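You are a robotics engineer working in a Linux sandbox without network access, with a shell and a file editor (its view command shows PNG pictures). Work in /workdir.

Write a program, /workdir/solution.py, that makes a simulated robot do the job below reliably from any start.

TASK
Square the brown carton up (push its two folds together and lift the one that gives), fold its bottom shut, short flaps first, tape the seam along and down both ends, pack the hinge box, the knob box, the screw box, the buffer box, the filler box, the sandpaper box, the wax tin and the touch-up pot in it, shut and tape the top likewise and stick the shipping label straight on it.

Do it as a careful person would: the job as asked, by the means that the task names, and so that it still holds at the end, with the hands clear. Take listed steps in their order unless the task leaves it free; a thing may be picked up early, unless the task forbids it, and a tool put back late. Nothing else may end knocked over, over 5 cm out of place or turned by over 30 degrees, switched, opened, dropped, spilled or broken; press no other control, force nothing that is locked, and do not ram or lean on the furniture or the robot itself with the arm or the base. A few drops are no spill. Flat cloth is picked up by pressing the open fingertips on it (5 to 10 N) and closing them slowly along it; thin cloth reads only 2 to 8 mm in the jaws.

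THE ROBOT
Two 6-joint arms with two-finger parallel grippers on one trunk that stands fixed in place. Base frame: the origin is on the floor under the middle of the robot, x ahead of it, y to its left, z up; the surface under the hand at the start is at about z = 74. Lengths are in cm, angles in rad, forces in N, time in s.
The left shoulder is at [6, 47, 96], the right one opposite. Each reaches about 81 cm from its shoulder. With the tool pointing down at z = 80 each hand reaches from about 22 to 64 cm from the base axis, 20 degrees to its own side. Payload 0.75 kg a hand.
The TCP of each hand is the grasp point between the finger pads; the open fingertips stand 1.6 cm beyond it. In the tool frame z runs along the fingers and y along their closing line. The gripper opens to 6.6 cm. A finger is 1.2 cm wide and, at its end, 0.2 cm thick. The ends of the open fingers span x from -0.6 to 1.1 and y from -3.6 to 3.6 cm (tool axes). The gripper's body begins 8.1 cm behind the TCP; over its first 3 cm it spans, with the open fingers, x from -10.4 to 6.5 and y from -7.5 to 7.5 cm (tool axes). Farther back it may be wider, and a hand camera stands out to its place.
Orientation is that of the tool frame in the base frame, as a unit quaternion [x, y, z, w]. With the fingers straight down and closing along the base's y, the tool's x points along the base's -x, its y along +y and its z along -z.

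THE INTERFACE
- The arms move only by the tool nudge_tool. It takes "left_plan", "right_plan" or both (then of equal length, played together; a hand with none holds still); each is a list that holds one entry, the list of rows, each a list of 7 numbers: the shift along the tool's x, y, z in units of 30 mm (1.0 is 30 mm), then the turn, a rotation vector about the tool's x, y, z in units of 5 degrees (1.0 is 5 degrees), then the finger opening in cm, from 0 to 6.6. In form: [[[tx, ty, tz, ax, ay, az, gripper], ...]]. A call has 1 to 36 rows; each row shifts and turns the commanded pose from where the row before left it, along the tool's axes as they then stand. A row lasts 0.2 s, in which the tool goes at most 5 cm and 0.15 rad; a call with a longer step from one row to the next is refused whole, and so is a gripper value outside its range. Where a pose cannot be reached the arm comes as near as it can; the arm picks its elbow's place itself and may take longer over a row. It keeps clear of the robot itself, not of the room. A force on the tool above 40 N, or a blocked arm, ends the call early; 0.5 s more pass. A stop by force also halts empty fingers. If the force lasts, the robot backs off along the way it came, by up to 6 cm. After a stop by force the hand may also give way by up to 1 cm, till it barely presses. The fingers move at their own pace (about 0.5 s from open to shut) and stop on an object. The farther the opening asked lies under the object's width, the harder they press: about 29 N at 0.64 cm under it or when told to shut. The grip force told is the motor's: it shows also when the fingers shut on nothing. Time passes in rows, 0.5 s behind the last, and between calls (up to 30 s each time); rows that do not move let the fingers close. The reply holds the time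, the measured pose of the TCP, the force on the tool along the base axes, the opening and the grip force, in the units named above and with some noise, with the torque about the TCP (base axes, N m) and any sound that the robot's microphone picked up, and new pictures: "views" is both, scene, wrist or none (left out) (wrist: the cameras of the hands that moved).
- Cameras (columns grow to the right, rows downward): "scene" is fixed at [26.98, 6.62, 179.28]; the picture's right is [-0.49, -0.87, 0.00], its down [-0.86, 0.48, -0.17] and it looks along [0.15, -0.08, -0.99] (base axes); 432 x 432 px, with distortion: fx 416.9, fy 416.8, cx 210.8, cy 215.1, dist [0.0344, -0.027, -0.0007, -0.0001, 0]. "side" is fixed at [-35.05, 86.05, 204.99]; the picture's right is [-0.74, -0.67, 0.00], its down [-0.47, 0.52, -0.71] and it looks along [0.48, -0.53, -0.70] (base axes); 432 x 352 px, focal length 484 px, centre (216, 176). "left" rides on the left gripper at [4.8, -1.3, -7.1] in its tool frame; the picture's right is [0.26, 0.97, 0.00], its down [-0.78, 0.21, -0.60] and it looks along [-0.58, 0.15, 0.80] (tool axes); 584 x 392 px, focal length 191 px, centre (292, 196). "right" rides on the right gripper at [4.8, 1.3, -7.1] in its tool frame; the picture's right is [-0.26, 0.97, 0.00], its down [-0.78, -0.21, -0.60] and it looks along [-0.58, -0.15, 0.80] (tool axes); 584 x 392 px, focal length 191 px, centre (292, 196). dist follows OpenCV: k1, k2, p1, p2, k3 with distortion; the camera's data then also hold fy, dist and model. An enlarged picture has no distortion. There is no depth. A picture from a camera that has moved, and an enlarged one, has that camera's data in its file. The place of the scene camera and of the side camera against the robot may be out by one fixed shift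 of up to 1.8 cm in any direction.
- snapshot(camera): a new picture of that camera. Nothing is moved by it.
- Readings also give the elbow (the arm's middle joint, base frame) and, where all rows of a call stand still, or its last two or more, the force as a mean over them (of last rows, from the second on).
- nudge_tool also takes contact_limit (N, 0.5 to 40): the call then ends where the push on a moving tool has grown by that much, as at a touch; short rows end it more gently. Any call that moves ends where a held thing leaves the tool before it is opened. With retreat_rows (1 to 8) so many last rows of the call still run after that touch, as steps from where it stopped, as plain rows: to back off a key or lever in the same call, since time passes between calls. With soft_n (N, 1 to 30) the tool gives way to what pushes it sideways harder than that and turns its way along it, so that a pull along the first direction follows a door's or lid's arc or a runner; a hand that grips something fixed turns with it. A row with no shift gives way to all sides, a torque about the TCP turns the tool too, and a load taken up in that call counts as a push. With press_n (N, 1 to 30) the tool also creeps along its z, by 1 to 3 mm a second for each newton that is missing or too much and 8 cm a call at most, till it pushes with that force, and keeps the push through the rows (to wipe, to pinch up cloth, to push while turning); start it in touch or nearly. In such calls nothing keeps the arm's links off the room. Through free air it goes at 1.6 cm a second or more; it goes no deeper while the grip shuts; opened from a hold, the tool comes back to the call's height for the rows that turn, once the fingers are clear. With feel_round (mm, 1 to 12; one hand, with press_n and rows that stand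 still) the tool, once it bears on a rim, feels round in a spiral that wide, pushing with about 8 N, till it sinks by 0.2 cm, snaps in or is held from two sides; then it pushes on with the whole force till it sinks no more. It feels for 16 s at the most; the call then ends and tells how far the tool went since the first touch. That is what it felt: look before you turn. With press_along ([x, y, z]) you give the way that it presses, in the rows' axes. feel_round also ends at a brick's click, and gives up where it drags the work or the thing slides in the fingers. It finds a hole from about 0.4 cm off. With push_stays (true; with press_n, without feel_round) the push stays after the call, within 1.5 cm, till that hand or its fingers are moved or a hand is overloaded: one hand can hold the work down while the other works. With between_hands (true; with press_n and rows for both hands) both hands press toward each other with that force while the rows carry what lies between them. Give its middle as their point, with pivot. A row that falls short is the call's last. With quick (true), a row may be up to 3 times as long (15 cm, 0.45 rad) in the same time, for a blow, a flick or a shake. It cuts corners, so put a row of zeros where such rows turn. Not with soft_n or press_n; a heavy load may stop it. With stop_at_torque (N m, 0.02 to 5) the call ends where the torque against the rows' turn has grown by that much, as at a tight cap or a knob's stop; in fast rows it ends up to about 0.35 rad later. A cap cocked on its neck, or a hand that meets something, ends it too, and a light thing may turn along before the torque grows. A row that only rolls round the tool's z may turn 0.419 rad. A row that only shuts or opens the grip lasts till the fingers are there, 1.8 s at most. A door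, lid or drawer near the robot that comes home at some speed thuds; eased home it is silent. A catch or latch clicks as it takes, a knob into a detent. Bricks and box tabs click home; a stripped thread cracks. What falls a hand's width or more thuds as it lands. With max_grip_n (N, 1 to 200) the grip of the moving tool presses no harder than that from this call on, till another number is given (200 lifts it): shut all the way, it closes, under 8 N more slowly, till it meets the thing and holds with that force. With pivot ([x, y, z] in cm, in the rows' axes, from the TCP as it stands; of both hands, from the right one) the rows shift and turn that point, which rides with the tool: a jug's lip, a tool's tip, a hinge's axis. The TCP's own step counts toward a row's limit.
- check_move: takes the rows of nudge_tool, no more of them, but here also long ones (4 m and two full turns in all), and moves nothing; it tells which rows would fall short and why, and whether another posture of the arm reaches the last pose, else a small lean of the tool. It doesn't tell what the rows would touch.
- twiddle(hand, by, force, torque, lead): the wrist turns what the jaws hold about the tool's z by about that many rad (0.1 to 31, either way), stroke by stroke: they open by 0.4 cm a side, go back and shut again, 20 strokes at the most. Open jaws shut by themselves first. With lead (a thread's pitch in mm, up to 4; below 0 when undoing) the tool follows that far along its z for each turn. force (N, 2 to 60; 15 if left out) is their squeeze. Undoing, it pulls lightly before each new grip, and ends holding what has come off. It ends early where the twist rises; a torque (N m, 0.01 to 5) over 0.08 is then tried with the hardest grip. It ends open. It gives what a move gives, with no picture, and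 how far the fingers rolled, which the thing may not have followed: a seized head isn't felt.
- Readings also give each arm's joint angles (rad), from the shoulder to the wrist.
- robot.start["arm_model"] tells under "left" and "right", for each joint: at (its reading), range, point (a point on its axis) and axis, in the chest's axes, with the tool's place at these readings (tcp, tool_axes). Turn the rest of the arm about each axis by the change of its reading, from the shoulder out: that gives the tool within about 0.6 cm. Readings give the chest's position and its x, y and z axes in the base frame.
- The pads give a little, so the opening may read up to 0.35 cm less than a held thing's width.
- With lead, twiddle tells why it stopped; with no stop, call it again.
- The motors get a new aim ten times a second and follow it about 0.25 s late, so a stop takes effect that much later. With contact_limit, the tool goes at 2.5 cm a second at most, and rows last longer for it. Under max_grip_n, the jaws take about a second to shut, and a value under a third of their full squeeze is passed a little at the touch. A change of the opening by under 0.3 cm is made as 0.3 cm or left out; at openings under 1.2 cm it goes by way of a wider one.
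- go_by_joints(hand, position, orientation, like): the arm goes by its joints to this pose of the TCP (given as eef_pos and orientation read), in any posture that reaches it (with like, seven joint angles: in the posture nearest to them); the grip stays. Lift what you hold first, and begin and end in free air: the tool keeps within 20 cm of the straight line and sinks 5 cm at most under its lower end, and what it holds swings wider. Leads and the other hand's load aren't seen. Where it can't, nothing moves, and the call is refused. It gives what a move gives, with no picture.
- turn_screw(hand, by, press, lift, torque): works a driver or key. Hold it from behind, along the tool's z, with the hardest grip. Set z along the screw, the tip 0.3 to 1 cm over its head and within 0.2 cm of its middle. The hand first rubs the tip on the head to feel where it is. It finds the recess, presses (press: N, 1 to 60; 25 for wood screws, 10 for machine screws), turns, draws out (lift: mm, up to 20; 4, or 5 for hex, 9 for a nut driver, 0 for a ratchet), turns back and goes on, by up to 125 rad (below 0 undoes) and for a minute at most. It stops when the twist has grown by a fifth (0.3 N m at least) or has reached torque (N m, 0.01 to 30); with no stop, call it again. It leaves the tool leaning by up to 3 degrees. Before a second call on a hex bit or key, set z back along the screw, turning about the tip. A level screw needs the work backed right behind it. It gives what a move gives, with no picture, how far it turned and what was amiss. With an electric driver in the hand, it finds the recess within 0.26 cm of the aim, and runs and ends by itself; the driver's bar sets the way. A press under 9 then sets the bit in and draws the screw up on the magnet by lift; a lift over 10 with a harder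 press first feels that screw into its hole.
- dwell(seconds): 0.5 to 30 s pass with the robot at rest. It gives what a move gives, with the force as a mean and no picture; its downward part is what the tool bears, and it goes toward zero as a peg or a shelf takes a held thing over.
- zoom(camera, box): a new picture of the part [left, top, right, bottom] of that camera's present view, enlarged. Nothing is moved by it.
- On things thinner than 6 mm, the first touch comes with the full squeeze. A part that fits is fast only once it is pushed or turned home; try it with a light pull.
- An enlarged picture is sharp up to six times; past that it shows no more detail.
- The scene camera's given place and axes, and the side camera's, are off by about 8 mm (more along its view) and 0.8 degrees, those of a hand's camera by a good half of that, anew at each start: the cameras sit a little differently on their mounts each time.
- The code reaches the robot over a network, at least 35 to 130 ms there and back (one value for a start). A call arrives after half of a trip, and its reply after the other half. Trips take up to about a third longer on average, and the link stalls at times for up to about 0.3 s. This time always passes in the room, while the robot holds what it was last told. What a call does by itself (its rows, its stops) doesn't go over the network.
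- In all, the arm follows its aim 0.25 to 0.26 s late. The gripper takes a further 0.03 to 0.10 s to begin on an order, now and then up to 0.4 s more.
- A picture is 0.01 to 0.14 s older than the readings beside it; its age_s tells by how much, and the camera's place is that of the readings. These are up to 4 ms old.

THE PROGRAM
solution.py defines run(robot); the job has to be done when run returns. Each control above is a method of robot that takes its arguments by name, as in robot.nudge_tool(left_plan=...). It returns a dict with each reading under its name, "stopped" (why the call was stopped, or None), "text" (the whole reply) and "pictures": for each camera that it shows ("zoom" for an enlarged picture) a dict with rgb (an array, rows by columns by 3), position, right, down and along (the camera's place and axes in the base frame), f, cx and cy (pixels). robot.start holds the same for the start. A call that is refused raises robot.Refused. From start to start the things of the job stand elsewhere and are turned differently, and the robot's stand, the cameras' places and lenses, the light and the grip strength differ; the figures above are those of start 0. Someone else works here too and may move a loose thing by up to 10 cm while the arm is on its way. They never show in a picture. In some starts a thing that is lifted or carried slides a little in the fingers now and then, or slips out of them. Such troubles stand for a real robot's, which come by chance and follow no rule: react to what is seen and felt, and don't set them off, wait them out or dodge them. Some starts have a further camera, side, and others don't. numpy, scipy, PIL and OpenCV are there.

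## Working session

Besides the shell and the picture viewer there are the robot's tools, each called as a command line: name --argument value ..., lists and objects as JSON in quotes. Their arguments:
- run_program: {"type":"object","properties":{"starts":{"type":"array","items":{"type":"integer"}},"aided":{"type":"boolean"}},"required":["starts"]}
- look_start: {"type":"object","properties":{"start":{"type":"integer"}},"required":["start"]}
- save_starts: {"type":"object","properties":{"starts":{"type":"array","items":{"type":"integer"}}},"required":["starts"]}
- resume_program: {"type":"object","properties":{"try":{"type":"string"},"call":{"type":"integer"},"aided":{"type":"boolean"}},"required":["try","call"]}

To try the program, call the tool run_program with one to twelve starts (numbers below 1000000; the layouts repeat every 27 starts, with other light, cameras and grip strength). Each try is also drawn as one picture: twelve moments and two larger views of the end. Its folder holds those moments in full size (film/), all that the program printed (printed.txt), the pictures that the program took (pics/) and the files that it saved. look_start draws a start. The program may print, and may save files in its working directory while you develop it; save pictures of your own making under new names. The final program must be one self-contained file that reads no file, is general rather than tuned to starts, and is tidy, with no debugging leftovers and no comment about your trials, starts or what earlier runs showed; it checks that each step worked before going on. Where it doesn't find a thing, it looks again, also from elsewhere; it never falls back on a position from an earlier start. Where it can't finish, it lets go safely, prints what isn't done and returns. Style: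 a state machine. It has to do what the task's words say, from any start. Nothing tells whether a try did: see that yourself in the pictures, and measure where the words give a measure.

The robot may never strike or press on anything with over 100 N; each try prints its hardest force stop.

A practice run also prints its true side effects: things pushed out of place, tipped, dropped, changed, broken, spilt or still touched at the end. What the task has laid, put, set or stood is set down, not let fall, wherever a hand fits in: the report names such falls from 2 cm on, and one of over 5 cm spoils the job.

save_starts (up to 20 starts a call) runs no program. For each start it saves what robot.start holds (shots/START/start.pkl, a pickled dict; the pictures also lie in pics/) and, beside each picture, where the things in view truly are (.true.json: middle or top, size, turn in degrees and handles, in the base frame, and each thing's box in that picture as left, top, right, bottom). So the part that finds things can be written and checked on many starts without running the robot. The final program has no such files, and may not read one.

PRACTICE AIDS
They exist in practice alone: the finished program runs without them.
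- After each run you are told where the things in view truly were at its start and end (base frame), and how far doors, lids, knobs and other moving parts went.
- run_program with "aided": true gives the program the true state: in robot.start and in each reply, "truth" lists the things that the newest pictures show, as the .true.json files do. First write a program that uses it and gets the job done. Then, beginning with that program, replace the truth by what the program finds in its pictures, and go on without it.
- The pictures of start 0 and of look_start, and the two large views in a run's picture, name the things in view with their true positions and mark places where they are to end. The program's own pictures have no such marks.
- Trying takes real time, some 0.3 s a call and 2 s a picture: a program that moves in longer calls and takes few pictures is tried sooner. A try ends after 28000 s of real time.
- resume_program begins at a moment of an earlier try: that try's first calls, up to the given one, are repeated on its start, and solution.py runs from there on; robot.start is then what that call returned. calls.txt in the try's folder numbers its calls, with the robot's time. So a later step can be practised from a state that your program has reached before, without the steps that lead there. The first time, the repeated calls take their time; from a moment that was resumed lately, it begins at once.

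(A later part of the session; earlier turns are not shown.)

```bash
cd /workdir && cat src/c_vision.py
```

```text
# ---------------------------------------------------------------- pictures

UNSEEN, OTHER, BENCH, CARD, GREY, WHITE, BLUE, TEAL, YELLOW, RED, ORANGE, PURPLE, GREEN = range(13)
BENCH_RGB = vec(84, 96, 79)
PALETTE = {GREY: (0, 360, 0, 0.2, 0.3), BENCH: (72, 155, 0.09, 0.4, 0.19), WHITE: (0, 360, 0, 0.2, 0.66),
           CARD: (20, 47, 0.3, 0.68, 0.17), BLUE: (200, 245, 0.4, 1, 0.1), TEAL: (158, 198, 0.36, 1, 0.1),
           YELLOW: (44, 66, 0.55, 1, 0.15), RED: (340, 372, 0.45, 1, 0.12), ORANGE: (12, 38, 0.68, 1, 0.15),
           PURPLE: (252, 300, 0.3, 1, 0.1), GREEN: (92, 145, 0.4, 1, 0.1)}
FINGERTIPS = np.array([(0.55, -3.35, TIP), (0.3, 3.6, TIP)])


def to_hsv(rgb):
    return cv2.split(cv2.cvtColor(np.float32(rgb) / 255, cv2.COLOR_RGB2HSV))


class View:
    """A hand camera's picture and the joint angles it was taken at."""

    def __init__(self, arm, picture):
        self.arm, self.rgb = arm, picture["rgb"]
        self.f, self.centre = picture["f"], vec(picture["cx"], picture["cy"])
        self.joints, self.way = inverse(arm.hand, arm.reported, arm.joints), arm.way.copy()
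        self.seat = arm.reported.inv() @ Pose(picture["position"], axes(picture["along"], picture["right"]))
        self.develop()

    def place(self):
        arm = self.arm
        self.pose = forward(arm.hand, self.joints + arm.offsets + arm.play * self.way) @ self.seat @ arm.mount
        return self.pose

    def develop(self):
        """Sorts the pixels into the colours of PALETTE: hue from, hue to, saturation from, to, least brightness."""
        rgb = cv2.GaussianBlur(np.float32(self.rgb * self.arm.gain), (0, 0), 0.5)
        hue, saturation, value = to_hsv(rgb)
        self.colours = np.where(value > 0.27, OTHER, UNSEEN).astype(np.uint8)
        for colour, (h0, h1, s0, s1, v0) in PALETTE.items():
            self.colours[((hue - h0) % 360 <= h1 - h0) & (saturation >= s0) & (saturation <= s1) & (value > v0)] = colour
        glossy_green = rgb[..., 1] - np.maximum(rgb[..., 0], rgb[..., 2]) > 22
        self.colours[glossy_green & np.isin(self.colours, (BENCH, GREY, WHITE))] = GREEN
        bench = np.uint8(self.colours == BENCH)
        self.colours[bench > cv2.dilate(cv2.erode(bench, np.ones((3, 3))), np.ones((3, 3)))] = OTHER
        self.place()

    def local(self, points):
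        return (points - self.pose.p) @ self.pose.R

    def pixels(self, local):
        return self.centre - 0.5 + self.f * local[..., :2] / np.maximum(local[..., 2:], 1e-3)

    def colour_at(self, points, colours=None):
        colours = self.colours if colours is None else colours
        u, v = np.moveaxis(np.round(self.pixels(self.local(points))).astype(int), -1, 0)
        height, width = colours.shape
        inside = (u >= 0) & (u < width) & (v >= 0) & (v < height)
        return np.where(inside, colours[v * inside, u * inside], UNSEEN)


def balance(arm, views):
    """Sets the camera's colour gains by the green of the bench."""
    points = np.mgrid[27:62:0.7, -50:35:0.7, TABLE:TABLE + 1].reshape(3, -1).T
    rgb = np.hstack([np.dstack([view.colour_at(points, band) for band in cv2.split(view.rgb)]) for view in views])
    hue, saturation, value = to_hsv(rgb)
    arm.gain = BENCH_RGB / np.median(rgb[(abs(hue - 130) < 65) & (abs(saturation - 0.27) < 0.18) & (value > 0.2)], axis=0)


def find_fingertips(view, mask):
    pixels = np.argwhere(cv2.morphologyEx(mask, cv2.MORPH_OPEN, np.ones((2, 2))))[:, ::-1]
    found = []
    for side in (-1, 1):
        end, root = view.pixels(view.seat.inv() @ np.array([(1, side * 3.4, TIP), (2, side * 4.3, -3)]))
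        near = pixels[np.linalg.norm(pixels - end, axis=1) < 35]
        reach = near @ unit(end - root)
        found.append(near[reach > reach.max() - 2].mean(axis=0))
    return np.array(found)


def match_features(views, masks):
    """Pairs of rays to the same spot: the numbers of the two views and the ray in each."""
    sift = cv2.SIFT_create(contrastThreshold=0.02, enable_precise_upscale=True)
    features, pairs = [], []
    for i, view in enumerate(views):
        free = 1 - cv2.dilate(masks[view.arm.hand], np.ones((13, 13)))
        keys, looks = sift.detectAndCompute(cv2.cvtColor(view.rgb, cv2.COLOR_RGB2GRAY), free)
        if len(keys) < 10:
            continue
        rays = np.array([[*((vec(*key.pt) + 0.5 - view.centre) / view.f), 1] for key in keys])
        looks = np.sqrt(looks / looks.sum(axis=1, keepdims=True))
        for j, other_rays, other_looks in features:
            unlike = np.sqrt(np.maximum(2 - 2 * looks @ other_looks.T, 0))
            best, two = unlike.argmin(axis=1), np.partition(unlike, 1, axis=1)
            sure = (unlike.argmin(axis=0)[best] == np.arange(len(best))) & (two[:, 0] < 0.75 * two[:, 1])
            pairs += [(i, j, *rays[k], *other_rays[best[k]]) for k in np.flatnonzero(sure)]
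        features.append((i, rays, looks))
    return np.array(pairs)


def ray_misses(views, pairs):
    """By how many pixels each pair of rays fails to meet."""
    places, turns = map(np.array, zip(*[(pose.p, pose.R) for pose in map(View.place, views)]))
    i, j = pairs[:, :2].astype(int).T
    a, b = np.einsum("nij,nj->ni", turns[i], pairs[:, 2:5]), np.einsum("nij,nj->ni", turns[j], pairs[:, 5:])
    base = places[j] - places[i]
    slopes = [np.einsum("nij,ni->nj", turns[k], np.cross(base, ray))[:, :2] for k, ray in ((i, b), (j, a))]
    return views[0].f * (a * np.cross(base, b)).sum(axis=1) / np.linalg.norm(np.hstack(slopes), axis=1)


class Calibration:
    """Finds the joint offsets, gear play and camera mounts under which views taken with open fingers agree."""

    SPREAD = np.tile(np.repeat([1, 2.5, 0.12, 0.35, 0.5], [3, 3, 6, 3, 3]), 2)

    def __init__(self, views):
        self.views, self.tips, masks = views, {}, {}
        for hand in SIDE:
            own = [view for view in views if view.arm.hand == hand]
            balance(own[0].arm, own)
            masks[hand] = np.uint8(np.percentile([(view.rgb * view.arm.gain).max(axis=2) for view in own], 85, axis=0) < 78)
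            self.tips[hand] = own[0], find_fingertips(own[0], masks[hand])
        self.pairs = match_features(views, masks)
        self.x = np.zeros(len(self.SPREAD))
        self.height = None
        self.solve(20, 12, 8, 5, 3, 2, 1.4, 1, 0.7, 0.7, 0.7)

    def mean_height(self):
        return np.mean([view.pose.p[2] for view in self.views])

    def misses(self, x):
        others = [x / self.SPREAD]
        for (view, seen), part in zip(self.tips.values(), x.reshape(2, -1)):
            arm, side = view.arm, -SIDE[view.arm.hand]
            arm.offsets, arm.play = part[:6], part[6:12]
            arm.mount = Pose(part[12:15], from_rotvec(np.radians(part[15:])))
            others.append((view.pixels((view.seat @ arm.mount).inv() @ (FINGERTIPS * vec(1, side, 1))[::side]) - seen).ravel())
        rays = ray_misses(self.views, self.pairs)
        return np.concatenate([rays, *others, [(self.mean_height() - self.height) / 0.01] if self.height else []])

    def solve(self, *scales):
        count = len(self.pairs)
        for scale in scales:
            now = self.misses(self.x)
            slopes = np.array([(self.misses(self.x + step * 1e-4) - now) / 1e-4 for step in np.eye(len(self.x))])
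            weights = np.r_[0.3 / (1 + (now[:count] / scale) ** 2) / max(1, scale), np.ones(len(now) - count)]
            self.x = self.x - np.linalg.solve(slopes * weights @ slopes.T, slopes @ (weights * now))
        self.agreeing = (abs(self.misses(self.x)[:count]) < 1).sum()
        for view in self.views:
            view.develop()

    def lower(self, cm):
        """Corrects a calibration under which the bench seems too high by so much."""
        self.height = self.mean_height() - 0.65 * cm
        self.solve(1, 0.7, 0.7)


# ---------------------------------------------------------------- fitting outlines

def look_of(own, partly=(), maybe=(), hiding=range(BLUE, GREEN + 1)):
    """What each colour says for a thing being there: its own, those it partly has, may have, or may hide behind."""
    worth = np.full(GREEN + 1, -1, np.float32)
    for colours, value in ((hiding, -0.4), ((UNSEEN, OTHER, *maybe), 0), (partly, 0.05), (own, 1)):
        worth[list(colours)] = value
    return worth


class Window:
    """The part of a view in which a thing is fitted, with each pixel's worth."""

    def __init__(self, view, look, points, margin):
        self.view, self.margin = view, margin
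        local = view.local(points)
        self.range = np.linalg.norm(local.mean(axis=0))
        pixels = view.pixels(np.c_[local[:, :2], np.maximum(local[:, 2], 1)])
        border = margin * view.f / max(local[:, 2].mean(), 8)
        size = view.colours.shape[::-1]
        self.low = np.clip(pixels.min(axis=0) - border, 0, size).astype(int)
        high = np.clip(pixels.max(axis=0) + border, 0, size).astype(int)
        self.worth = look[view.colours[self.low[1]:high[1], self.low[0]:high[0]]] * (local[:, 2].max() > 3)
        self.own = (self.worth == 1).sum()
        self.zoom = 1
        if self.own and max(self.worth.shape) < 110:
            self.zoom = 2
            self.worth = cv2.resize(self.worth, None, fx=2, fy=2)
        self.weight = min(1, self.range / 25) / self.zoom ** 2

    def draw(self, shapes):
        """The outline of convex shapes, each given by its corners."""
        mask = np.zeros(self.worth.shape, np.uint8)
        for shape in shapes:
            local = self.view.local(shape)
            front = local[:, 2] > 1
            if not front.all():
                a, b = local[front][:, None], local[~front][None]
                local = np.vstack([local[front], (a + (b - a) * (1 - a[..., 2:]) / (b - a)[..., 2:]).reshape(-1, 3)])
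            if len(local):
                pixels = (self.view.pixels(local) - self.low + 0.5) * self.zoom - 0.5
                cv2.fillConvexPoly(mask, cv2.convexHull(np.int32(pixels * 16)), 1, shift=4)
        return mask

    def score(self, shapes):
        mask = self.draw(shapes)
        return self.weight * cv2.mean(self.worth, mask)[0] * cv2.countNonZero(mask)

    def tally(self, shapes):
        """Inside the outline: own, alien, telling and all pixels; in a ring round it: own and telling pixels."""
        mask = self.draw(shapes)
        reach = int(self.margin / 2 * self.zoom * self.view.f / self.range)
        inside, ring = self.worth[mask > 0], self.worth[cv2.dilate(mask, np.ones((2 * reach + 1,) * 2)) > mask]
        return self.weight * vec((inside > 0.5).sum(), (inside < -0.3).sum(), (inside != 0).sum(), len(inside),
                                 (ring > 0.5).sum(), (ring != 0).sum())


def climb(score, x, steps, halvings=4):
    """Pattern search for the highest score."""
    x, best, steps = np.array(x, float), score(x), np.diag(np.array(steps, float))
    for _ in range(halvings + 1):
        for _ in range(12):
            before = x
            for step in steps[steps.any(axis=1)]:
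                for trial in (x + step, x - step):
                    value = score(trial)
                    if value > best:
                        x, best = trial, value
                        break
            if x is before:
                break
            value = score(2 * x - before)
            if value > best:
                x, best = 2 * x - before, value
        steps = steps / 2
    return best, x


def fit(views, look, model, starts, steps, margin=3.0, most=6, prior=lambda x: 0):
    """Fits model(x), a list of convex shapes, to the views; returns x and how well it matches, 1 at best."""
    points = np.vstack([shape for x in starts for shape in model(x)])
    windows = sorted((Window(view, look, points, margin) for view in views), key=lambda w: -w.own * w.weight * w.zoom ** 2)
    windows = [window for window in windows[:most] if window.own > 15]
    if not windows:
        return np.array(starts[0], float), 0

    def score(x):
        shapes = model(x)
        return sum(window.score(shapes) for window in windows) - prior(x)

    rough = max((climb(score, x, steps, 1) for x in starts), key=lambda found: found[0])[1]
    x = climb(score, rough, np.array(steps) / 2, 3)[1]
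    own, alien, known, area, spill, ring = sum(window.tally(model(x)) for window in windows)
    known = max(known, area / 3, 1)
    return x, min(1, 2.5 * own / known) - 2 * alien / known - 1.5 * spill / max(ring, 1)


def spots(views, look, z, size, near=None):
    """The likeliest places on the plane z for a thing of about this size, best first."""
    grid = np.stack(np.meshgrid(np.arange(14, 86, 0.5), np.arange(-70, 60, 0.5), [z], indexing="ij"), axis=-1)[:, :, 0]
    total, seen = 0, 0.5
    for view in views:
        colours = view.colour_at(grid)
        total, seen = total + (look[colours] == 1), seen + (colours != UNSEEN)
    plan = np.float32(total / seen)
    likely = cv2.GaussianBlur(plan, (0, 0), size * 0.4 + 2) - cv2.GaussianBlur(plan, (0, 0), size * 1.2 + 3)
    if near is not None:
        likely[np.linalg.norm(grid[..., :2] - near[:2], axis=-1) > 16] = 0
    peaks = (likely == cv2.dilate(likely, np.ones((9, 9)))) & (likely > max(0.02, 0.15 * likely.max()))
    return grid[peaks][np.argsort(-likely[peaks])]


def find_thing(views, thing, others=(), near=None):
    """Where the thing stands on the bench, not within other things, and how well it matches there."""
    def model(x):
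        pose = on_table(*x)
        return [pose @ shape for shape in thing.shapes]

    places = [spot for spot in spots(views, thing.look, TABLE + thing.mark[2], thing.patch, near)
              if all(block.distance(spot) > 1.2 for other in others for block in other.blocks())]
    found = [(0, None, 0)]
    for rank, spot in enumerate(places[:7]):
        x, match = fit(views, thing.look, model, [(*(spot - rz(yaw) @ thing.mark)[:2], yaw) for yaw in thing.yaws], thing.steps)
        if np.linalg.norm(on_table(*x) @ thing.mark - spot) < 2 + thing.patch / 2:
            found.append((match - 0.04 * rank, on_table(*x), match))
            if match > 0.85:
                break
    return max(found, key=lambda one: one[0])[1:]


def refit(views, thing):
    """The thing's pose near where it was last seen, and how well it matches there."""
    def placed(x):
        return Pose((*x[:2], thing.pose.p[2]), rz(x[2]))

    x, match = fit(views, thing.look, lambda x: [placed(x) @ shape for shape in thing.shapes],
                   [(*thing.pose.p[:2], thing.yaw)], np.array(thing.steps) * 0.7)
    return placed(x), match


def fit_carton(views, guesses, loose=(12, 12, 12, 12)):
    """The carton that fits best, starting from the guesses; `loose` tells how unsure its flaps' angles are."""
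    fits = []
    for stance in dict.fromkeys(guess.stance for guess in guesses):
        starts = [guess.values for guess in guesses if guess.stance == stance]
        steps = vec(2, 2, 6, 6 * (stance != UPRIGHT), *np.multiply(loose, stance != LYING))
        x, match = fit(views, CARTON_LOOK, lambda x: Carton(stance, *x).shapes(), starts, steps, margin=9,
                       prior=lambda x: 15 * (((x - starts[0])[3:] / (steps[3:] + 1)) ** 2).sum())
        fits.append((Carton(stance, *x), match))
    return max(fits, key=lambda one: one[1])


def fit_hanging_gun(views, gun, tool, hanging):
    """The tool's pose in the frame of the gun that it holds, and how well that matches."""
    def changed(x):
        return (Pose(ROLL + x[:3], ry(x[3])) @ Pose(-ROLL)).inv() @ hanging

    def model(x):
        pose = tool @ changed(x).inv() @ Pose(-GUN_HIGH * EZ)
        return [pose @ shape for shape in (*gun.shapes, gun.band)]

    x, match = fit(views, gun.look, model, [(0, 0, 0, 0), (0, 0, -2.5, 15)], (0.8, 0.6, 0.8, 3), margin=6,
                   prior=lambda x: 15 * ((x / vec(1.5, 0.7, 3, 6)) ** 2).sum())
    return changed(x), match


def seeming_rise(views, thing):
    """By how much the thing seems to stand above the bench."""
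    def model(x):
        return [(on_table(*x[:3]) + EZ * x[3]) @ shape for shape in thing.shapes]

    return fit(views, thing.look, model, [(*thing.pose.p[:2], thing.yaw, 0)], (0.5, 0.5, 0, 0.5), most=10)[0][3]


# ---------------------------------------------------------------- things

class Thing:
    """Something on the bench, made of convex shapes; it is sought by a patch of its own colour at `mark`."""

    def __init__(self, name, look, shapes, mark, patch, yaws, steps=(1, 1, 12)):
        self.name, self.look, self.shapes, self.yaws, self.steps = name, look, shapes, yaws, steps
        self.mark, self.patch = vec(*mark), patch
        self.pose = None

    @property
    def yaw(self):
        return heading(self.pose.R[:, 0])

    def blocks(self):
        return [(Block if len(shape) <= 8 else Cylinder).around(self.name, self.pose, shape) for shape in self.shapes]


class Item(Thing):
    """One of the goods; its frame lies in the middle of its underside, with x along its length."""

    def __init__(self, name, colour, size, round_=False):
        self.colour, self.round = colour, round_
        look = look_of([GREY, WHITE]) if colour == WHITE else \
            look_of([colour], [GREY, WHITE], [CARD] if colour in (ORANGE, YELLOW) else [])
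        super().__init__(name, look, [], (0, 0, 0), 0, (0,) if round_ else (0, 45, 90, 135), (1, 1, 0 if round_ else 12))
        self.resize(size)

    def resize(self, size):
        self.size = self.length, self.width, self.height = size
        self.mark, self.patch = EZ * self.height * 0.8, self.width
        half = vec(self.length, self.width, 0) / 2
        self.shapes = [drum(0, half[0], 0, self.height) if self.round else corners(-half, half + EZ * self.height)]


def make_items():
    return {item.name: item for item in (
        Item("hinge box", BLUE, (7, 4.8, 3.6)), Item("knob box", TEAL, (5, 4.8, 4)),
        Item("screw box", YELLOW, (5.8, 4, 2.8)), Item("buffer box", RED, (5.5, 3.8, 2.2)),
        Item("filler box", ORANGE, (7, 3.4, 2.2)), Item("sandpaper box", PURPLE, (7, 4.8, 2.5)),
        Item("wax tin", GREEN, (5, 5, 2.6), True), Item("touch-up pot", WHITE, (4.4, 4.4, 4), True))}


class Gun(Thing):
    def __init__(self):
        shapes = [drum(ROLL, ROLL_RADIUS, 0.3, 5.4), corners((-15, -3, 1.2), (-1.9, -0.5, 4.6))]
        super().__init__("tape gun", look_of([RED, ORANGE], maybe=[CARD]), shapes, ROLL + EZ * 5, 10,
                         range(-180, 180, 30), (1.2, 1.2, 10))
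        self.band = np.vstack([drum(ROLLER, 1.2, 0.5, 5.3), [(8.7, 2.9, 0.5), (8.7, 2.9, 5.3)]])

    def blocks(self):
        return super().blocks() + [Block.around(self.name, self.pose, corners((7, -6.4, 0), (15.4, -1, 5.8)))]


class Label(Thing):
    """The label on its feeder; x runs from its free end into the feeder."""

    def __init__(self):
        sheet = corners((-LABEL_LONG, -LABEL_WIDE, FEEDER_HIGH), (LABEL_LONG, LABEL_WIDE, FEEDER_HIGH))[::2]
        super().__init__("shipping label", look_of([WHITE], [GREY]), [sheet], EZ * FEEDER_HIGH, 8, range(-60, 90, 30))

    def blocks(self):
        return [Block.around("label feeder", self.pose, corners((-3.3, -6, 0), (8.5, 6, FEEDER_HIGH))), *super().blocks()]


CARTON_LOOK = look_of([CARD], maybe=[ORANGE, YELLOW])
FOLD_A, HINGE_B, FOLD_C, BLANK = 12.0, -12.0, -29.1, HIGH + FLAP


class Blank(Thing):
    """The flat carton; its frame lies under the middle of the lower long wall, with y toward that wall's fold."""

    def __init__(self):
        sheet = np.array([(x, y, z) for x in (-BLANK, BLANK) for y, z in ((FOLD_A, 0.1), (FOLD_A, 0.7), (HINGE_B, 0.1), (FOLD_C, 1.1))])
        super().__init__("flat carton", CARTON_LOOK, [sheet], (0, (FOLD_A + FOLD_C) / 2, 0.8), 24, range(-60, 61, 30), (2, 2, 5))


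class Clutter:
    """The rest of what stands on the bench: all room through which no view has shown the bare bench."""

    CELLS = (80, 140, 32)
    name, low, high = "clutter", vec(10, -75, TABLE + 0.5), vec(90, 65, TABLE + 32)

    def __init__(self, views, things):
        cells = np.moveaxis(np.indices(self.CELLS), 0, -1) + self.low
        bare = np.zeros(self.CELLS, int)
        for view in views:
            bare += view.colour_at(cells, view.colours == BENCH)
        bench = np.zeros(self.CELLS[:2], np.uint8)
        seen = cv2.morphologyEx(np.uint8(bare[:, :, 0] > 1), cv2.MORPH_OPEN, np.ones((3, 3)))
        cv2.fillConvexPoly(bench, cv2.convexHull(cv2.findNonZero(seen)), 1)
        self.inland = ndimage.distance_transform_edt(bench)
        taken = (bare[:, :, 0] == 0) & (self.inland > 2)
        for block in (block for thing in things for block in thing.blocks()):
            taken &= block.distance(cells[:, :, 0] * vec(1, 1, 0) + EZ * block.pose.p[2]) > 1.6
        taken = ndimage.binary_opening(taken, np.ones((2, 2)))
        self.solid = np.logical_and.accumulate((bare == 0) & taken[..., None], axis=2)
        self.field = np.float32(ndimage.distance_transform_edt(~self.solid) - ndimage.distance_transform_edt(self.solid)) - 0.5

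    def distance(self, points):
        cells = points - self.low
        beyond = np.linalg.norm(cells - np.clip(cells, 0, np.array(self.CELLS) - 1), axis=-1)
        return ndimage.map_coordinates(self.field, np.moveaxis(cells, -1, 0), order=1, mode="nearest") + beyond

    def margin(self, points):
        """How far inside the bench's edge the points lie."""
        return ndimage.map_coordinates(self.inland, (points - self.low)[:, :2].T, order=1, mode="nearest")
```

```bash
cd /workdir && cat src/b_shapes.py src/dev.py src/x0.py; cat t_hold5.py
```

```text
# ---------------------------------------------------------------- shapes

LONG, WIDE, HIGH, FLAP = 12.15, 8.65, 5.05, 8.5
LABEL_LONG, LABEL_WIDE, FEEDER_HIGH = 5.7, 3.8, 7.5


class Block:
    """An upright or tilted box, for keeping clear of it."""

    def __init__(self, name, pose, half):
        self.name, self.pose, self.half = name, pose, np.array(half, float)
        self.low, self.high = pose.p - abs(pose.R) @ self.half, pose.p + abs(pose.R) @ self.half

    @classmethod
    def around(cls, name, pose, points):
        low, high = points.min(axis=0), points.max(axis=0)
        return cls(name, pose @ Pose((low + high) / 2), (high - low) / 2)

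    def distance(self, points):
        out = self.excess((points - self.pose.p) @ self.pose.R)
        return np.linalg.norm(np.maximum(out, 0), axis=-1) + np.minimum(out.max(axis=-1), 0)

    def excess(self, local):
        return np.abs(local) - self.half


class Cylinder(Block):
    def excess(self, local):
        return np.stack([np.hypot(local[..., 0], local[..., 1]), np.abs(local[..., 2])], axis=-1) - self.half[[0, 2]]


def lofted(*sections):
    """Points on the skin of a body given by cross-sections (z, x low, x high, y low, y high)."""
    sections = np.array(sections, float)
    points = []
    for a, b in zip(sections, sections[1:]):
        for z, x0, x1, y0, y1 in np.linspace(a, b, int(np.abs(b - a).max() / 1.2) + 2):
            points += [(x, y, z) for x in np.linspace(x0, x1, int((x1 - x0) / 1.3) + 2)
                       for y in np.linspace(y0, y1, int((y1 - y0) / 1.3) + 2)
                       if x in (x0, x1) or y in (y0, y1) or z == sections[0, 0]]
    return np.unique(np.round(points, 2), axis=0)


FINGER = lofted((TIP, -0.4, 0.9, 0, 0.15), (-4, -2.4, 2.6, 0.45, 2.4), (-5.5, -2.9, 2.9, 0.55, 2.6), (-7.5, -2, 2, 0.7, 2.6))
BODY = {"rail": lofted((-7.5, -2, 2, -7.6, 7.6), (-10.3, -2.4, 2.4, -7.6, 7.6)),
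        "wrist": lofted((-8.8, -3.9, 3.2, -2.2, 2.2), (-13.6, -3.9, 3, -2.5, 2.5), (-22, -3, 3, -3, 3)),
        "housing": lofted((-9.7, -10.4, -10, -2.3, 2.3), (-11.4, -11.4, -4, -2.3, 2.3),
                          (-12.3, -11.8, -4, -2.3, 2.3), (-14.2, -8.2, -4, -2.3, 2.3)),
        "camera": lofted((-7, 3, 6.1, -2.4, 2.4), (-9.2, 3, 6.1, -2.4, 2.4))}


def fingers(opening):
    one = FINGER + EY * opening / 2
    return np.vstack([one, one * vec(1, -1, 1)])


@lru_cache
def hull(opening):
    """Points on the whole hand."""
    return np.vstack([fingers(opening), *BODY.values()])


def corners(low, high):
    return np.array([(x, y, z) for x in (low[0], high[0]) for y in (low[1], high[1]) for z in (low[2], high[2])], float)


def patch(x0, x1, y0, y1):
    """Points that cover a level rectangle."""
    return np.array([(x, y, 0) for x in np.linspace(x0, x1, int((x1 - x0) / 1.5) + 2)
                     for y in np.linspace(y0, y1, int((y1 - y0) / 1.5) + 2)])


def drum(centre, radius, low, high):
    return np.array([centre + radius * rz(a)[:, 0] + z * EZ for a in range(0, 360, 20) for z in (low, high)])


def flap_pose(top, end, side, degrees):
    """Frame on the hinge of the flap at an end or a side (-1 or 1): z along the flap, x out of its outer face."""
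    hinge = Pose(vec(side * WIDE, end * LONG, 0.3 * abs(side)), rz(heading((side, end))))
    return top @ hinge @ Pose(R=ry(-degrees))


LYING, BOTTOM_UP, UPRIGHT = "lying", "bottom up", "upright"


class Carton:
    """The opened carton. `top` lies in the mouth that is worked on, z out of it, y along the seam, square to
    the long wall at +x. `flaps` are the angles at that mouth: the short ones at -y and +y, the long at -x and +x."""

    def __init__(self, stance, x, y, yaw, shear=0.0, *flaps):
        self.stance, self.shear, self.flaps = stance, shear, tuple(flaps or (0, 0, 0, 0))
        self.values = vec(x, y, yaw, shear, *self.flaps)
        self.depth = 2 * HIGH + FLAP * (stance != UPRIGHT)
        self.foot = on_table(x, y, yaw)
        self.top = self.foot + EZ * (self.depth + 0.1 * (stance == UPRIGHT))
        if stance == LYING:
            self.top = self.foot @ Pose((-HIGH, 0, WIDE * (2 * cosd(shear) - 1)), ry(-90))

    def folded(self, *flaps):
        return Carton(self.stance, *self.values[:4], *flaps)

    def sheared(self, shear, turned=0):
        """The carton lying on the same spot, sheared so and turned by so much."""
        x, y, _ = self.foot @ vec(0, 2 * WIDE * (sind(self.shear) - sind(shear)), 0)
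        return Carton(LYING, x, y, self.values[2] + turned, shear)

    def around(self):
        """Like cartons, shifted and turned about this one."""
        return [self] + [Carton(self.stance, *(self.values + np.r_[x, y, yaw, np.zeros(5)]))
                         for x, y in ((0, 0), (7, 0), (0, 7), (-7, 0), (0, -7)) for yaw in (-25, 25)]

    def panels(self):
        """The corners of the four walls and the four flaps."""
        back = np.array([(WIDE, -LONG, 0), (WIDE, LONG, 0)])
        front = back + 2 * WIDE * vec(-cosd(self.shear), sind(self.shear), 0)
        edges = np.array([(front[0], back[0]), (back[1], front[1]), (front[1], front[0]), back])
        along = edges[:, 1] - edges[:, 0]
        inward = np.cross(EZ, along) / np.linalg.norm(along, axis=1, keepdims=True)
        angles = np.array(self.flaps)[:, None]
        hinges = edges + 0.3 * EZ * vec(0, 0, 1, 1)[:, None, None]
        tips = hinges + FLAP * (inward * sind(angles) + EZ * cosd(angles))[:, None]
        walls = np.concatenate([edges, edges - EZ * self.depth], axis=1)
        return self.top @ np.concatenate([walls, np.concatenate([hinges, tips], axis=1)])

    def shapes(self):
        panels = self.panels()
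        return [*panels, *([panels[:2, 2:].reshape(-1, 3)] if self.stance == UPRIGHT else [])]

    def blocks(self):
        """The walls and flaps; while it stands open they are thickened outward, so that no hand slips through."""
        more = 0.65 * (self.stance == UPRIGHT and max(self.flaps[2:]) < 45)
        return [Block("carton", Pose((b + c) / 2, axes(c - a, b - a)) @ Pose(more * outward * EY),
                      (np.linalg.norm(b - a) / 2, 0.15 + more, np.linalg.norm(c - a) / 2))
                for (a, b, c, _), outward in zip(self.panels(), np.repeat((1, -1), 4))]

    def points(self):
        u, v = np.mgrid[0:1:9j, 0:1:7j].reshape(2, -1, 1)
        return np.vstack([a + u * (b - a) + v * (c - a) for a, b, c, _ in self.panels()])


ROLLER = vec(14.1, -5.15, 0)
ROLL, ROLL_RADIUS = vec(3.85, 0.7, 0), 5.3
GUN_HIGH = 2.9
GUN = np.vstack([drum(ROLL, ROLL_RADIUS, -2.9, 2.5), drum(ROLL, ROLL_RADIUS, -1, 1), drum(ROLLER, 1.2, -2.6, 2.6),
                 [vec(x, -1.7 + y, z) for x in np.arange(-15, -1.5, 1.2) for y in (-1.1, 1.1) for z in (-1.7, 1.7)]])


# ---- development helpers
import pickle, time, os, sys, types, traceback, copy
_mod=types.ModuleType('devmod'); sys.modules['devmod']=_mod
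for _k,_v in list(globals().items()):
    if isinstance(_v,type) and _v.__module__==__name__: _v.__module__='devmod'; setattr(_mod,_k,_v)
np.set_printoptions(precision=2,suppress=True,linewidth=250)
DRY=os.environ.get('DRY')
LOG=open('log.txt','w',buffering=1)
def say(*a): print(re.sub(r'\[ +','[',re.sub(r'(?<=\S) +',' ',' '.join(map(str,a)))),file=LOG)
NAMES={'flat carton':'brown carton','tape gun':'red tape gun'}
class Rec:
    def __init__(s,robot):
        s.r=robot; s.start=robot.start; s.Refused=robot.Refused; s.n=0; s.truth={}; s.see(robot.start); s.clock=0
    def see(s,r):
        s.clock=r.get('clock',getattr(s,'clock',0))
        for t in r.get('truth') or []: s.truth[t['name']]=dict(t,n=s.n)
    def __getattr__(s,name):
        if name.startswith('__'): raise AttributeError
        f=getattr(s.r,name)
        def g(**k):
            r=f(**k); s.n+=1; s.see(r); return r
        return g
def logged(name,show):
    f=globals()[name]
    def g(*a,**k):
        t=time.time(); r=f(*a,**k); say('  PLAN',name,show(r,*a),'%.1fs'%(time.time()-t)); return r
    globals()[name]=g
logged('plan_squaring',lambda r,*a:'%.2f slide %s shift %s x %s stop %s lead %s'%(r[0],(a[0].inv()@r[1].blank).p[:2],r[1].shift,r[1].x,r[1].stop_style,r[1].lead_style))
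logged('plan_standing',lambda r,*a:'%.2f lift %s early %s yaw %s swing %.0f'%(r[0],r[1].lift,r[1].early,r[1].goal.values[2],np.degrees(np.arcsin(-r[1].pinch.R[1,2]))))
logged('plan_gun_grip',lambda r,*a:'off %.0f'%r.gap(GUN_GRIP)[1])
logged('plan_label',lambda r,*a:'%.2f %s'%r)
logged('plan_packing',lambda r,i,pk,f,pl,o:'%s %.2f %s %s at %s best pick %.2f'%(i.name,r[0],r[1] and tuple(r[1]),r[2],np.round(pl,1),pk[0][0] if pk else -9))
logged('pick_options',lambda r,i,*a:'%s %s %d'%(i.name,i.pose.p[:2].round(),len(r)))
logged('plan_setting_aside',lambda r,i,*a:'%s %.2f %s %s -> %s'%(i.name,r[0],r[1] and tuple(r[1]),i.pose.p[:2].round(),r[2] and r[2].p[:2]))
logged('plan_dragging',lambda r,i,*a:'%s %.2f %s %s'%(i.name,r[0],r[1],r[2][2].p))
_route=route
def route(arm,goal,obstacles):
    t=time.time(); p=_route(arm,goal,obstacles)
    c=[clearance(arm_points(arm.hand,q,arm.grip,arm.load),obstacles) for q in p]; k=int(np.argmin(c))
    if c[k]<.7 or time.time()-t>2:
        P=arm_points(arm.hand,p[k],arm.grip,arm.load); say('  ROUTE',arm.hand,'room %.1f at %d/%d'%(c[k],k,len(p)),min(obstacles,key=lambda o:o.distance(P).min()).name,'%.1fs'%(time.time()-t))
    return p
class DevMotion(Motion):
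    job=None
    def trace(s,paths,**o):
        w=[]
        for h,p in paths.items():
            p=np.array(p); sl=[slack(q) for q in p]; k=int(np.argmin(sl))
            if sl[k]<2 or p[:,2].max()>164: w.append('%s slack %.0f at %d/%d q=%s'%(h,sl[k],k,len(p),np.round(p[k])))
            if np.abs(p[:,4]).min()<8 and sys._getframe(1).f_code.co_name=='move': w.append('%s singular %.0f'%(h,np.abs(p[:,4]).min()))
        if DRY and sys._getframe(1).f_code.co_name=='move':
            n=len(p); low={}; j=s.job; W=j.obstacles(j.carton,j.blank)+[BENCH_TOP] if j.state not in('pack','take_label') else j.obstacles()
            for k in range(0,n):
                pts={h:arm_points(h,paths[h][k] if h in paths else a.q,a.grip,a.load if j.state=='tape' else None) for h,a in s.arms.items()}
                for h in paths:
                    for B in W:
                        d=clearance(pts[h],[B])
                        if d<low.get((h,B.name),(-1.05 if B.name=='bench' and j.state in('square','open_up','clear') else .3,))[0]: low[h,B.name]=(d,k)
                if np.linalg.norm(pts[LEFT].mean(0)-pts[RIGHT].mean(0))<35:
                    d=cKDTree(pts[LEFT]).query(pts[RIGHT],distance_upper_bound=3)[0].min()
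                    if d<low.get(('hands',''),(1.2,))[0]: low['hands','']=(d,k)
            w+=['%s/%s %.1f at %d/%d'%(*key,*v,n) for key,v in low.items()]
        if w: say('  WARN',where(),'; '.join(w))
        return super().trace(paths,**o)
    def play(s,commands,**o):
        if DRY:
            for h in commands:
                a=s.arms[h]; a.joints=a.aim.copy(); a.command=commands[h][-1]; a.reported=forward(h,a.joints); a.opening=a.grip
            s.robot.n+=1; s.robot.clock+=.2*len(commands[h])+.6; s.heard.update(['snap']*where().startswith('tear_off')); return
        r=super().play(commands,**o); t=''
        for h in commands:
            a=s.arms[h]; t+=' %s %s e%s F%s g%.1f'%(h[0],np.round(a.tip,1),np.round(a.pose.p-a.goal.p,1),np.round(a.force).astype(int),a.opening)
            if a.load is not None: t+=' G%.0f'%s.reply[h+'_gripper_force']+(' T%s'%np.round(s.reply[h+'_wrist_torque'],2))*(s.job.state=='tape')
        extra=[l for l in s.reply['text'].split('\n') if not re.match(r'(left|right)_(eef_pos|orientation|force|wrist_torque|opening|gripper_force|joint angles|elbow|mean force):|chest|clock|stops so|(left|right) joints allow',l)]
        say(s.robot.n,'%.0f'%s.reply['clock'],where(),t,*extra)
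        if any('heard' in l and not re.fullmatch(r'heard: (rip|snap)',l) for l in extra) or r: say('  NOTE',s.robot.n,where(),*extra)
        return r
def where():
    f=sys._getframe(1); skip=('play','trace','move','go','push','travel','where','swing','jaws','roll','lead','press','_press','lower','carry','look_at','view_carton')
    while f.f_code.co_name in skip: f=f.f_back
    return '%s:%d'%(f.f_code.co_name,f.f_lineno)
class DevJob(Job):
    state=''
    def __init__(s,robot):
        super().__init__(Rec(robot)); s.motion=DevMotion(s.robot); s.arms=s.motion.arms; s.motion.job=s
    def true(s,name,fresh=12):
        t=s.robot.truth.get(NAMES.get(name,name)); return t if t and t['n']>=s.robot.n-fresh else None
    def err(s,thing):
        t=s.true(thing.name,30)
        if not t or thing.pose is None: return '?'
        yaw=t['yaw']+90*(thing.name in('flat carton','shipping label'))
        return '%s %.0f'%(np.round(thing.pose.p[:2]-t['centre'][:2],1),wrap(thing.yaw-yaw,90 if 'knob' in thing.name else 180)*(not getattr(thing,'round',0)))
    def carton_truth(s,c):
        t=s.true('brown carton')
        if not t: return '?'
        T={k[13:]:v['now'] for k,v in s.robot.truth.items() if 'now' in v and v['n']>=s.robot.n-12}
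        w=[f(T[k]) for k,f in(('right wall',float),('left wall',float),('back wall',lambda v:180-v)) if k in T]
        front=c.panels()[2]; mid=(front[0]+front[1])/2; mid=mid-c.top.R[:,2]*HIGH
        if c.stance==UPRIGHT: mid=c.top@vec(WIDE,0,-HIGH)
        m='top' if c.stance==UPRIGHT else 'bottom'; order=('back','front') if c.stance==UPRIGHT else ('front','back')
        return 'err %s yaw %.0f tilt %s wall %s/%.0f flaps %s / %s'%(np.round(mid-t['centre'],1),wrap(c.values[2]-t['yaw']-90,180),t['tilt'],w[:1],90-c.shear,[T.get('%s %s flap'%(k,m)) for k in('right','left',*order)],np.round(c.flaps))
    def keep(s,tag,views,*more):
        with open('views.pkl','ab') as f:
            out=[]
            for v in views:
                u=copy.copy(v); u.colours=None; u.arm=copy.copy(v.arm); u.rgb=cv2.imencode('.png',v.rgb)[1]; out.append(u)
            pickle.dump((tag,s.robot.n,out,more,s.robot.truth),f)
    def save(s):
        d={k:v for k,v in vars(s).items() if k not in('robot','motion')}
        if s.clutter is not None:
            if not os.path.exists('clutter.pkl'): pickle.dump(s.clutter,open('clutter.pkl','wb'))
            d.pop('clutter'); d['fixed']=[b for b in s.fixed if b is not s.clutter]
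        with open('state.pkl','ab') as f: pickle.dump((s.robot.n,d),f)
    def restore(s,run,n):
        f=open('/workdir/runs/%s/state.pkl'%run,'rb')
        while 1:
            k,d=pickle.load(f)
            if k==n: break
        vars(s).update(d); s.motion.arms=s.arms; s.robot.n=n; s.clutter=pickle.load(open('/workdir/runs/%s/clutter.pkl'%run,'rb'))
        s.fixed.append(s.clutter)
        if 'clock' in s.robot.start: s.motion.take(s.robot.start)
    def search(s,thing,views,near=None):
        before=thing.pose; r=super().search(thing,views,near)
        if before is not None: say('  SEARCH',thing.name,r,before.p[:2],'->',thing.pose.p[:2],s.err(thing))
        return r
    def follow(s,thing,views):
        before=thing.pose; m=refit(views,thing)[1]; r=super().follow(thing,views)
        say('  SEE',thing.name,r,'m%.2f'%m,'moved %.1f'%thing.pose.gap(before)[0],'err',s.err(thing))
        if len(views)<9 or thing is s.blank: s.keep('follow',views,thing)
        return r
    def check_stowed(s,item,hand):
        super().check_stowed(item,hand); t=s.true(item.name)
        say('  STOWED',item.name,s.packed[item.name].p,'true',t and (np.round(s.carton.foot.inv()@t['centre'],1),wrap(t['yaw']-s.carton.values[2]-90,180).round(),t['tilt']))
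    def bears_down(s,h):
        r=super().bears_down(h) or bool(DRY); say('  BEARS',r,'%.2f'%(s.arms[h].pose.p-s.arms[h].goal.p)[2],s.arms[h].force)
        return r and not (SABOTAGE and s.state=='open_up')
    def squeeze(s):
        F=super().squeeze(); L,R=s.arms.values(); say('  SQUEEZE %.0f %.2f'%(F,np.linalg.norm(L.tip-R.tip)-np.linalg.norm(L.goal.ahead(TIP).p-R.goal.ahead(TIP).p))); return F
JOB=[None]
_fit_carton=fit_carton
def fit_carton(views,guesses,loose=(12,12,12,12)):
    j=JOB[0]; t=time.time(); c,m=_fit_carton(views,guesses,loose); say('  CARTON',j.state,c.stance,len(views),'m%.2f'%m,np.round(c.values[:3],1),j.carton_truth(c),'%.1fs'%(time.time()-t))
    j.keep('carton',views,guesses,loose,c); return c,m
_fit_hanging_gun=fit_hanging_gun
def fit_hanging_gun(views,gun,tool,hanging):
    j=JOB[0]; h,m=_fit_hanging_gun(views,gun,tool,hanging); t=j.true('tape gun'); G=tool@h.inv(); N=tool@hanging.inv(); e=''
    if t:
        d=unit(np.array(t['centre'])-t['handles'][0]); z=unit(G.R[:,2]-d*(d@G.R[:,2])); T=Pose(t['centre'],axes(z,turn(z,-10.36)@d)); C=j.carton.top.R
        e='roller err %s nominal err %s'%((G@ROLLER-T@ROLLER)@C,(N@ROLLER-T@ROLLER)@C)
    say('  GUN m%.2f'%m,len(views),h.p-hanging.p,'%.1f'%h.gap(hanging)[1],e); j.keep('gun',views,gun,tool,h); return h,m
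_press=Taping.press
def press(s,stretch,cm):
    r=_press(s,stretch,cm); j=s.worker; o=''; snap='SNAP' if s.heard['snap'] else ''
    if DRY:
        r=(cm%2==0) and (stretch is not SEAM or cm>0) or stretch is SEAM and cm==23; r=r if stretch is not FAR_END else cm%2==1; s.lengths+=r; s.silent*=not r; return r
    if j.robot.truth and TRUE_ROLLER and (stretch is not SEAM or cm in(0,12,23) or s.silent>1):
        j.robot.snapshot(camera='right'); t=j.true('tape gun',0); c=j.true('brown carton',400)
        if t and c:
            G=j.arms[RIGHT].pose@s.hanging.inv(); d=unit(np.array(t['centre'])-t['handles'][0]); z=unit(G.R[:,2]-d*(d@G.R[:,2])); T=Pose(t['centre'],axes(z,turn(z,-10.36)@d))
            yaw=j.carton.values[2]; yaw+=wrap(c['yaw']+90-yaw,180); C=Pose(c['centre'],rz(yaw))@Pose((-WIDE if j.carton.stance==UPRIGHT else WIDE,0,HIGH)); o=C.inv()@(T@ROLLER)
            a=C.R.T@T.R[:,0]; o='%.1f,%.1f,%.1f,L%.0f'%(*o,np.degrees(np.arctan2(-a[1],-a[2])))
    say('  TAPE','NSF'[[stretch is x for x in(NEAR_END,SEAM,FAR_END)].index(True)],'%g'%cm,'%.1f'%s.aside,'%.2f'%s.deeper,'RIP' if r else '-',s.lengths,snap or '.',o or '.','trim',s.trim); return r
Taping.press=press
TRUE_ROLLER=False
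class DryJob(DevJob):
    def survey(s):
        import json,glob
        T={t['name']:t for f in glob.glob('/workdir/shots/%s/pics/*.true.json'%DRY) for t in json.load(open(f))['things']}
        T.update(pickle.load(open('/workdir/extra.pkl','rb')).get(int(DRY),{}))
        c=T['brown carton']; s.blank.pose=K=on_table(*c['centre'][:2],wrap(c['yaw']+90,180))
        g=T.get('red tape gun'); s.gun.pose=on_table(*g['centre'][:2],g['yaw']) if g else on_table(max(K.p[0],40)+5,K.p[1]-41+min(0,5-heading(K.R[:,0]))*.2,10)
        l=T['shipping label']; s.label.pose=on_table(*l['centre'][:2],l['yaw']+90)
        for n,i in s.items.items(): i.pose=on_table(*T[n]['centre'][:2],T[n]['yaw'])
        r=([t['centre'] for n,t in T.items() if n=='end rail']+[(0,min((32.5,37.5,42.5),key=lambda y:abs(y-46-K.p[1])))])[0]; dx=5*(int(DRY) in(6,15)); y=r[1]
        C=s.clutter=Clutter.__new__(Clutter); cells=np.moveaxis(np.indices(C.CELLS),0,-1)+C.low
        front=max(69+dx,max(i.pose.p[0] for i in s.items.values() if abs(i.pose.p[1]-y+35)<24)+3.3)
        B=[Block('',Pose((45.5+dx,y,74)),(10,4.5,4)),Block('',Pose((30.5+dx,y+4,74)),(2.2,7.5,3)),Block('',Pose((front+15,y-38,74)),(15,20,40)),Block('',Pose((45+dx,y+25,74)),(9,14,4))]+[Block('',Pose((x+dx,y,74)),(1.5,2.8,21)) for x in(39,45.5,52)]
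        solid=np.min([b.distance(cells) for b in B],axis=0)<0
        C.field=np.float32(ndimage.distance_transform_edt(~solid)-ndimage.distance_transform_edt(solid))-.5
        C.inland=ndimage.distance_transform_edt((cells[:,:,0,0]>22+dx)&(cells[:,:,0,1]>y-97))
        s.choose_workplace(); s.fixed.append(C)
        for h,a in s.arms.items(): a.joints=postures(h,SURVEY[-1][h==RIGHT])[0][0]; a.aim=a.joints.copy()
        return 'clear'
    def see(s,*hands): return [None]
    def locate(s,thing,views=()): pass
    def holds(s,*a): return True
    def squeeze(s): return 22
    def lower(s,h,r): s.push(**{h:r})
    def gives(s,plan,h):
        a=np.r_[0:31:5]; s.push(left=list(map(plan.stop,a)),right=list(map(plan.lead,a))); return True
    def check_stowed(s,*a): pass
    def save(s): pass
if DRY:
    def fit_carton(views,guesses,loose=None):
        if len(views)<2: say('  WARN',JOB[0].state,'views',len(views))
        return guesses[0],1
    def fit_hanging_gun(views,gun,tool,hanging):
        if len(views)<2: say('  WARN gun views',len(views))
        return hanging,1
    def refit(views,thing): return thing.pose,1
RESUME={}
STOP_AT=os.environ.get("STOP")
def run(robot):
    job=JOB[0]=(DryJob if DRY else DevJob)(robot); job.state='survey'
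    k=int(re.search(r'start(\d+)',os.getcwd()).group(1)) if not DRY else 0
    job.number=k
    if k in RESUME and not DRY: job.restore(*RESUME[k])
    visits=Counter()
    try:
        while job.state not in('done',STOP_AT) and job.robot.clock<CUT:
            visits[job.state]+=1
            if visits[job.state]>min(MOST_VISITS.get(job.state,6),PATIENCE if job.state=='recover' else 99):
                job.state='done' if job.state=='give_up' else 'give_up'; continue
            job.save(); say('STATE',job.state,job.robot.n,'t %.0f'%job.robot.clock)
            try: job.state=getattr(job,job.state)()
            except (Trouble,robot.Refused) as e:
                say('TROUBLE',job.state,job.robot.n,e,[f.lineno for f in traceback.extract_tb(e.__traceback__)[1:3]])
                if DRY: raise
                job.robot.snapshot(camera='scene'); job.state=job.state if job.state=='give_up' else 'recover'
    except Exception as e:
        say('FAIL',job.state,job.robot.n,repr(e),'' if isinstance(e,Trouble) else traceback.format_exc())
    if not DRY: job.robot.snapshot(camera='scene')
    say('END',job.state,job.robot.n,'t %.0f'%job.robot.clock,job.undone)
PATIENCE=3
CUT=1250
SABOTAGE={}
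import numpy as np, pickle, time
from scipy.spatial.transform import Rotation as Rot
np.set_printoptions(precision=2,suppress=True,linewidth=200)
def V(*a): return np.array(a,float)
def unit(v): return np.asarray(v,float)/np.linalg.norm(v)
def frame(z,x):
    z=unit(z); x=unit(np.asarray(x,float)-z*np.dot(x,z)); return np.c_[x,np.cross(z,x),z]
DOWN=frame([0,0,-1],[-1,0,0])
def rz(a): return Rot.from_euler('z',a,degrees=True).as_matrix()
def ry(a): return Rot.from_euler('y',a,degrees=True).as_matrix()
def rx(a): return Rot.from_euler('x',a,degrees=True).as_matrix()
class Bot:
    def __init__(s,robot):
        s.r=robot; s.log=[]; s.last=robot.start; s.cmd={}; s.g={}
        for h in('left','right'):
            s.cmd[h]=s.pose(h); s.g[h]=min(6.6,robot.start[h+'_opening'])
    def pose(s,h): return np.array(s.last[h+'_eef_pos']),Rot.from_quat(s.last[h+'_orientation']).as_matrix()
    def go(s,h,p,R,g=None,step=4,**kw):
        p0,R0=s.cmd[h]; p=np.array(p,float)
        if g is not None: s.g[h]=g
        rv=Rot.from_matrix(R0.T@R).as_rotvec()
        n=int(max(1,np.ceil(np.linalg.norm(p-p0)/step),np.ceil(np.linalg.norm(rv)/0.14)))
        rows=[];Rc=R0
        for i in range(n):
            rows.append([*(Rc.T@(p-p0)/n/3),*(np.degrees(rv)/n/5),s.g[h]]); Rc=Rc@Rot.from_rotvec(rv/n).as_matrix()
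        t=time.time()
        s.last=s.r.nudge_tool(**{h+'_plan':[[list(map(float,r)) for r in rows]]},**kw)
        s.cmd[h]=(p,R); q,Q=s.pose(h)
        s.log.append(dict(h=h,cmd=(p,R),r={k:v for k,v in s.last.items() if k!='pictures'})); pickle.dump(s.log,open('log.pkl','wb'))
        if 0: print(h,'cmd',p,'err',q-p,np.degrees(Rot.from_matrix(Q@R.T).as_rotvec()),'F',s.last[h+'_force'],s.last['stopped'],s.last['clock'],round(time.time()-t,2))
        return s.last
from t_far import *
D=pickle.load(open('/tmp/hold.pkl','rb'))
def ring(r,*zs): return np.array([ROLL+r*rz(a)[:,0]+z*EZ for a in range(0,360,10) for z in zs])
S=ring(5.3,-2.9,2.5),ring(3.65,2.5),corners((-9,-2.8,-1.4),(-2.25,-.9,1.6))
def run_all(pivot,k0,label):
    def seat_of(x): return Pose(pivot+vec(x[0],x[4],x[1]),ry(x[2])@rz(x[3]))@Pose(-pivot)
    def fit1(view,x0,ref,k):
        tool=view.arm.pose@GUN_HANGING.inv(); view.pose=view.arm.pose@view.seat@view.arm.mount
        W=[Window(view,look,tool@np.vstack(S),1) for look in(look_of([ORANGE,RED,CARD],hiding=()),look_of([RED],hiding=()))]
        def score(x):
            G=tool@seat_of(x); roll,hub,handle=(G@s for s in S)
            return (W[0].score([roll,handle])+W[1].score([hub,handle]))/W[0].weight-k*((np.array(x)-ref)[[0,1,4]]**2).sum()
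        return climb(score,x0,(.3,.3,2,2,.2),3)[1]
    E={k:[] for k in('N','S0','S','F')}; R={}
    for run,ps in D.items():
        for k,o in enumerate(ps):
            if run[-3:] in('121','126') and k: continue
            x=ref=vec(-.6,.2,0,0,.15); rows=[]
            for name,aside,rip,true,v in o['rows']:
                x=fit1(v,x,ref,k0 if rows else 300)
                if not rows: ref=x
                T=o['top'].inv()@v.arm.pose@GUN_HANGING.inv(); rows.append((name,aside,rip,true,x,T@ROLLER-true[:3],T@seat_of(x)@ROLLER-true[:3],v))
            R[run,k]=rows
            for key in E:
                sel=[np.r_[r[5],r[6],r[4]] for r in rows if r[0][0]==key[0] and (key[0]!='S' or (float(r[0][1:])<10)==(key=='S0'))][:4]
                if sel and run[-2:]!='60': E[key].append(np.mean(sel,axis=0))
    print(label)
    for key,e in E.items():
        e=np.array(e); print(' ',key,'fit',e[:,3:6].mean(0).round(1),e[:,3:6].std(0).round(2),'x',e[:,6:].mean(0).round(1),e[:,6:].std(0).round(1))
    for key,st in(('092_start126',0),'F'),(('092_start133',1),'S'): print('  ',[(r[0],round(r[4][2]),r[6][0].round(1).item()) for r in R[key] if r[0][0]==st][:9])
    return R
run_all(GUN_HANGING.p,5000,'tcp 5000'); run_all(GUN_HANGING.p,30000,'tcp 30000'); run_all(vec(-5.1,-1.7,0),5000,'axis 5000'); run_all(vec(-5.1,-1.7,0),30000,'axis 30000'); run_all(vec(-6.5,-1.7,0),30000,'back 30000')
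```

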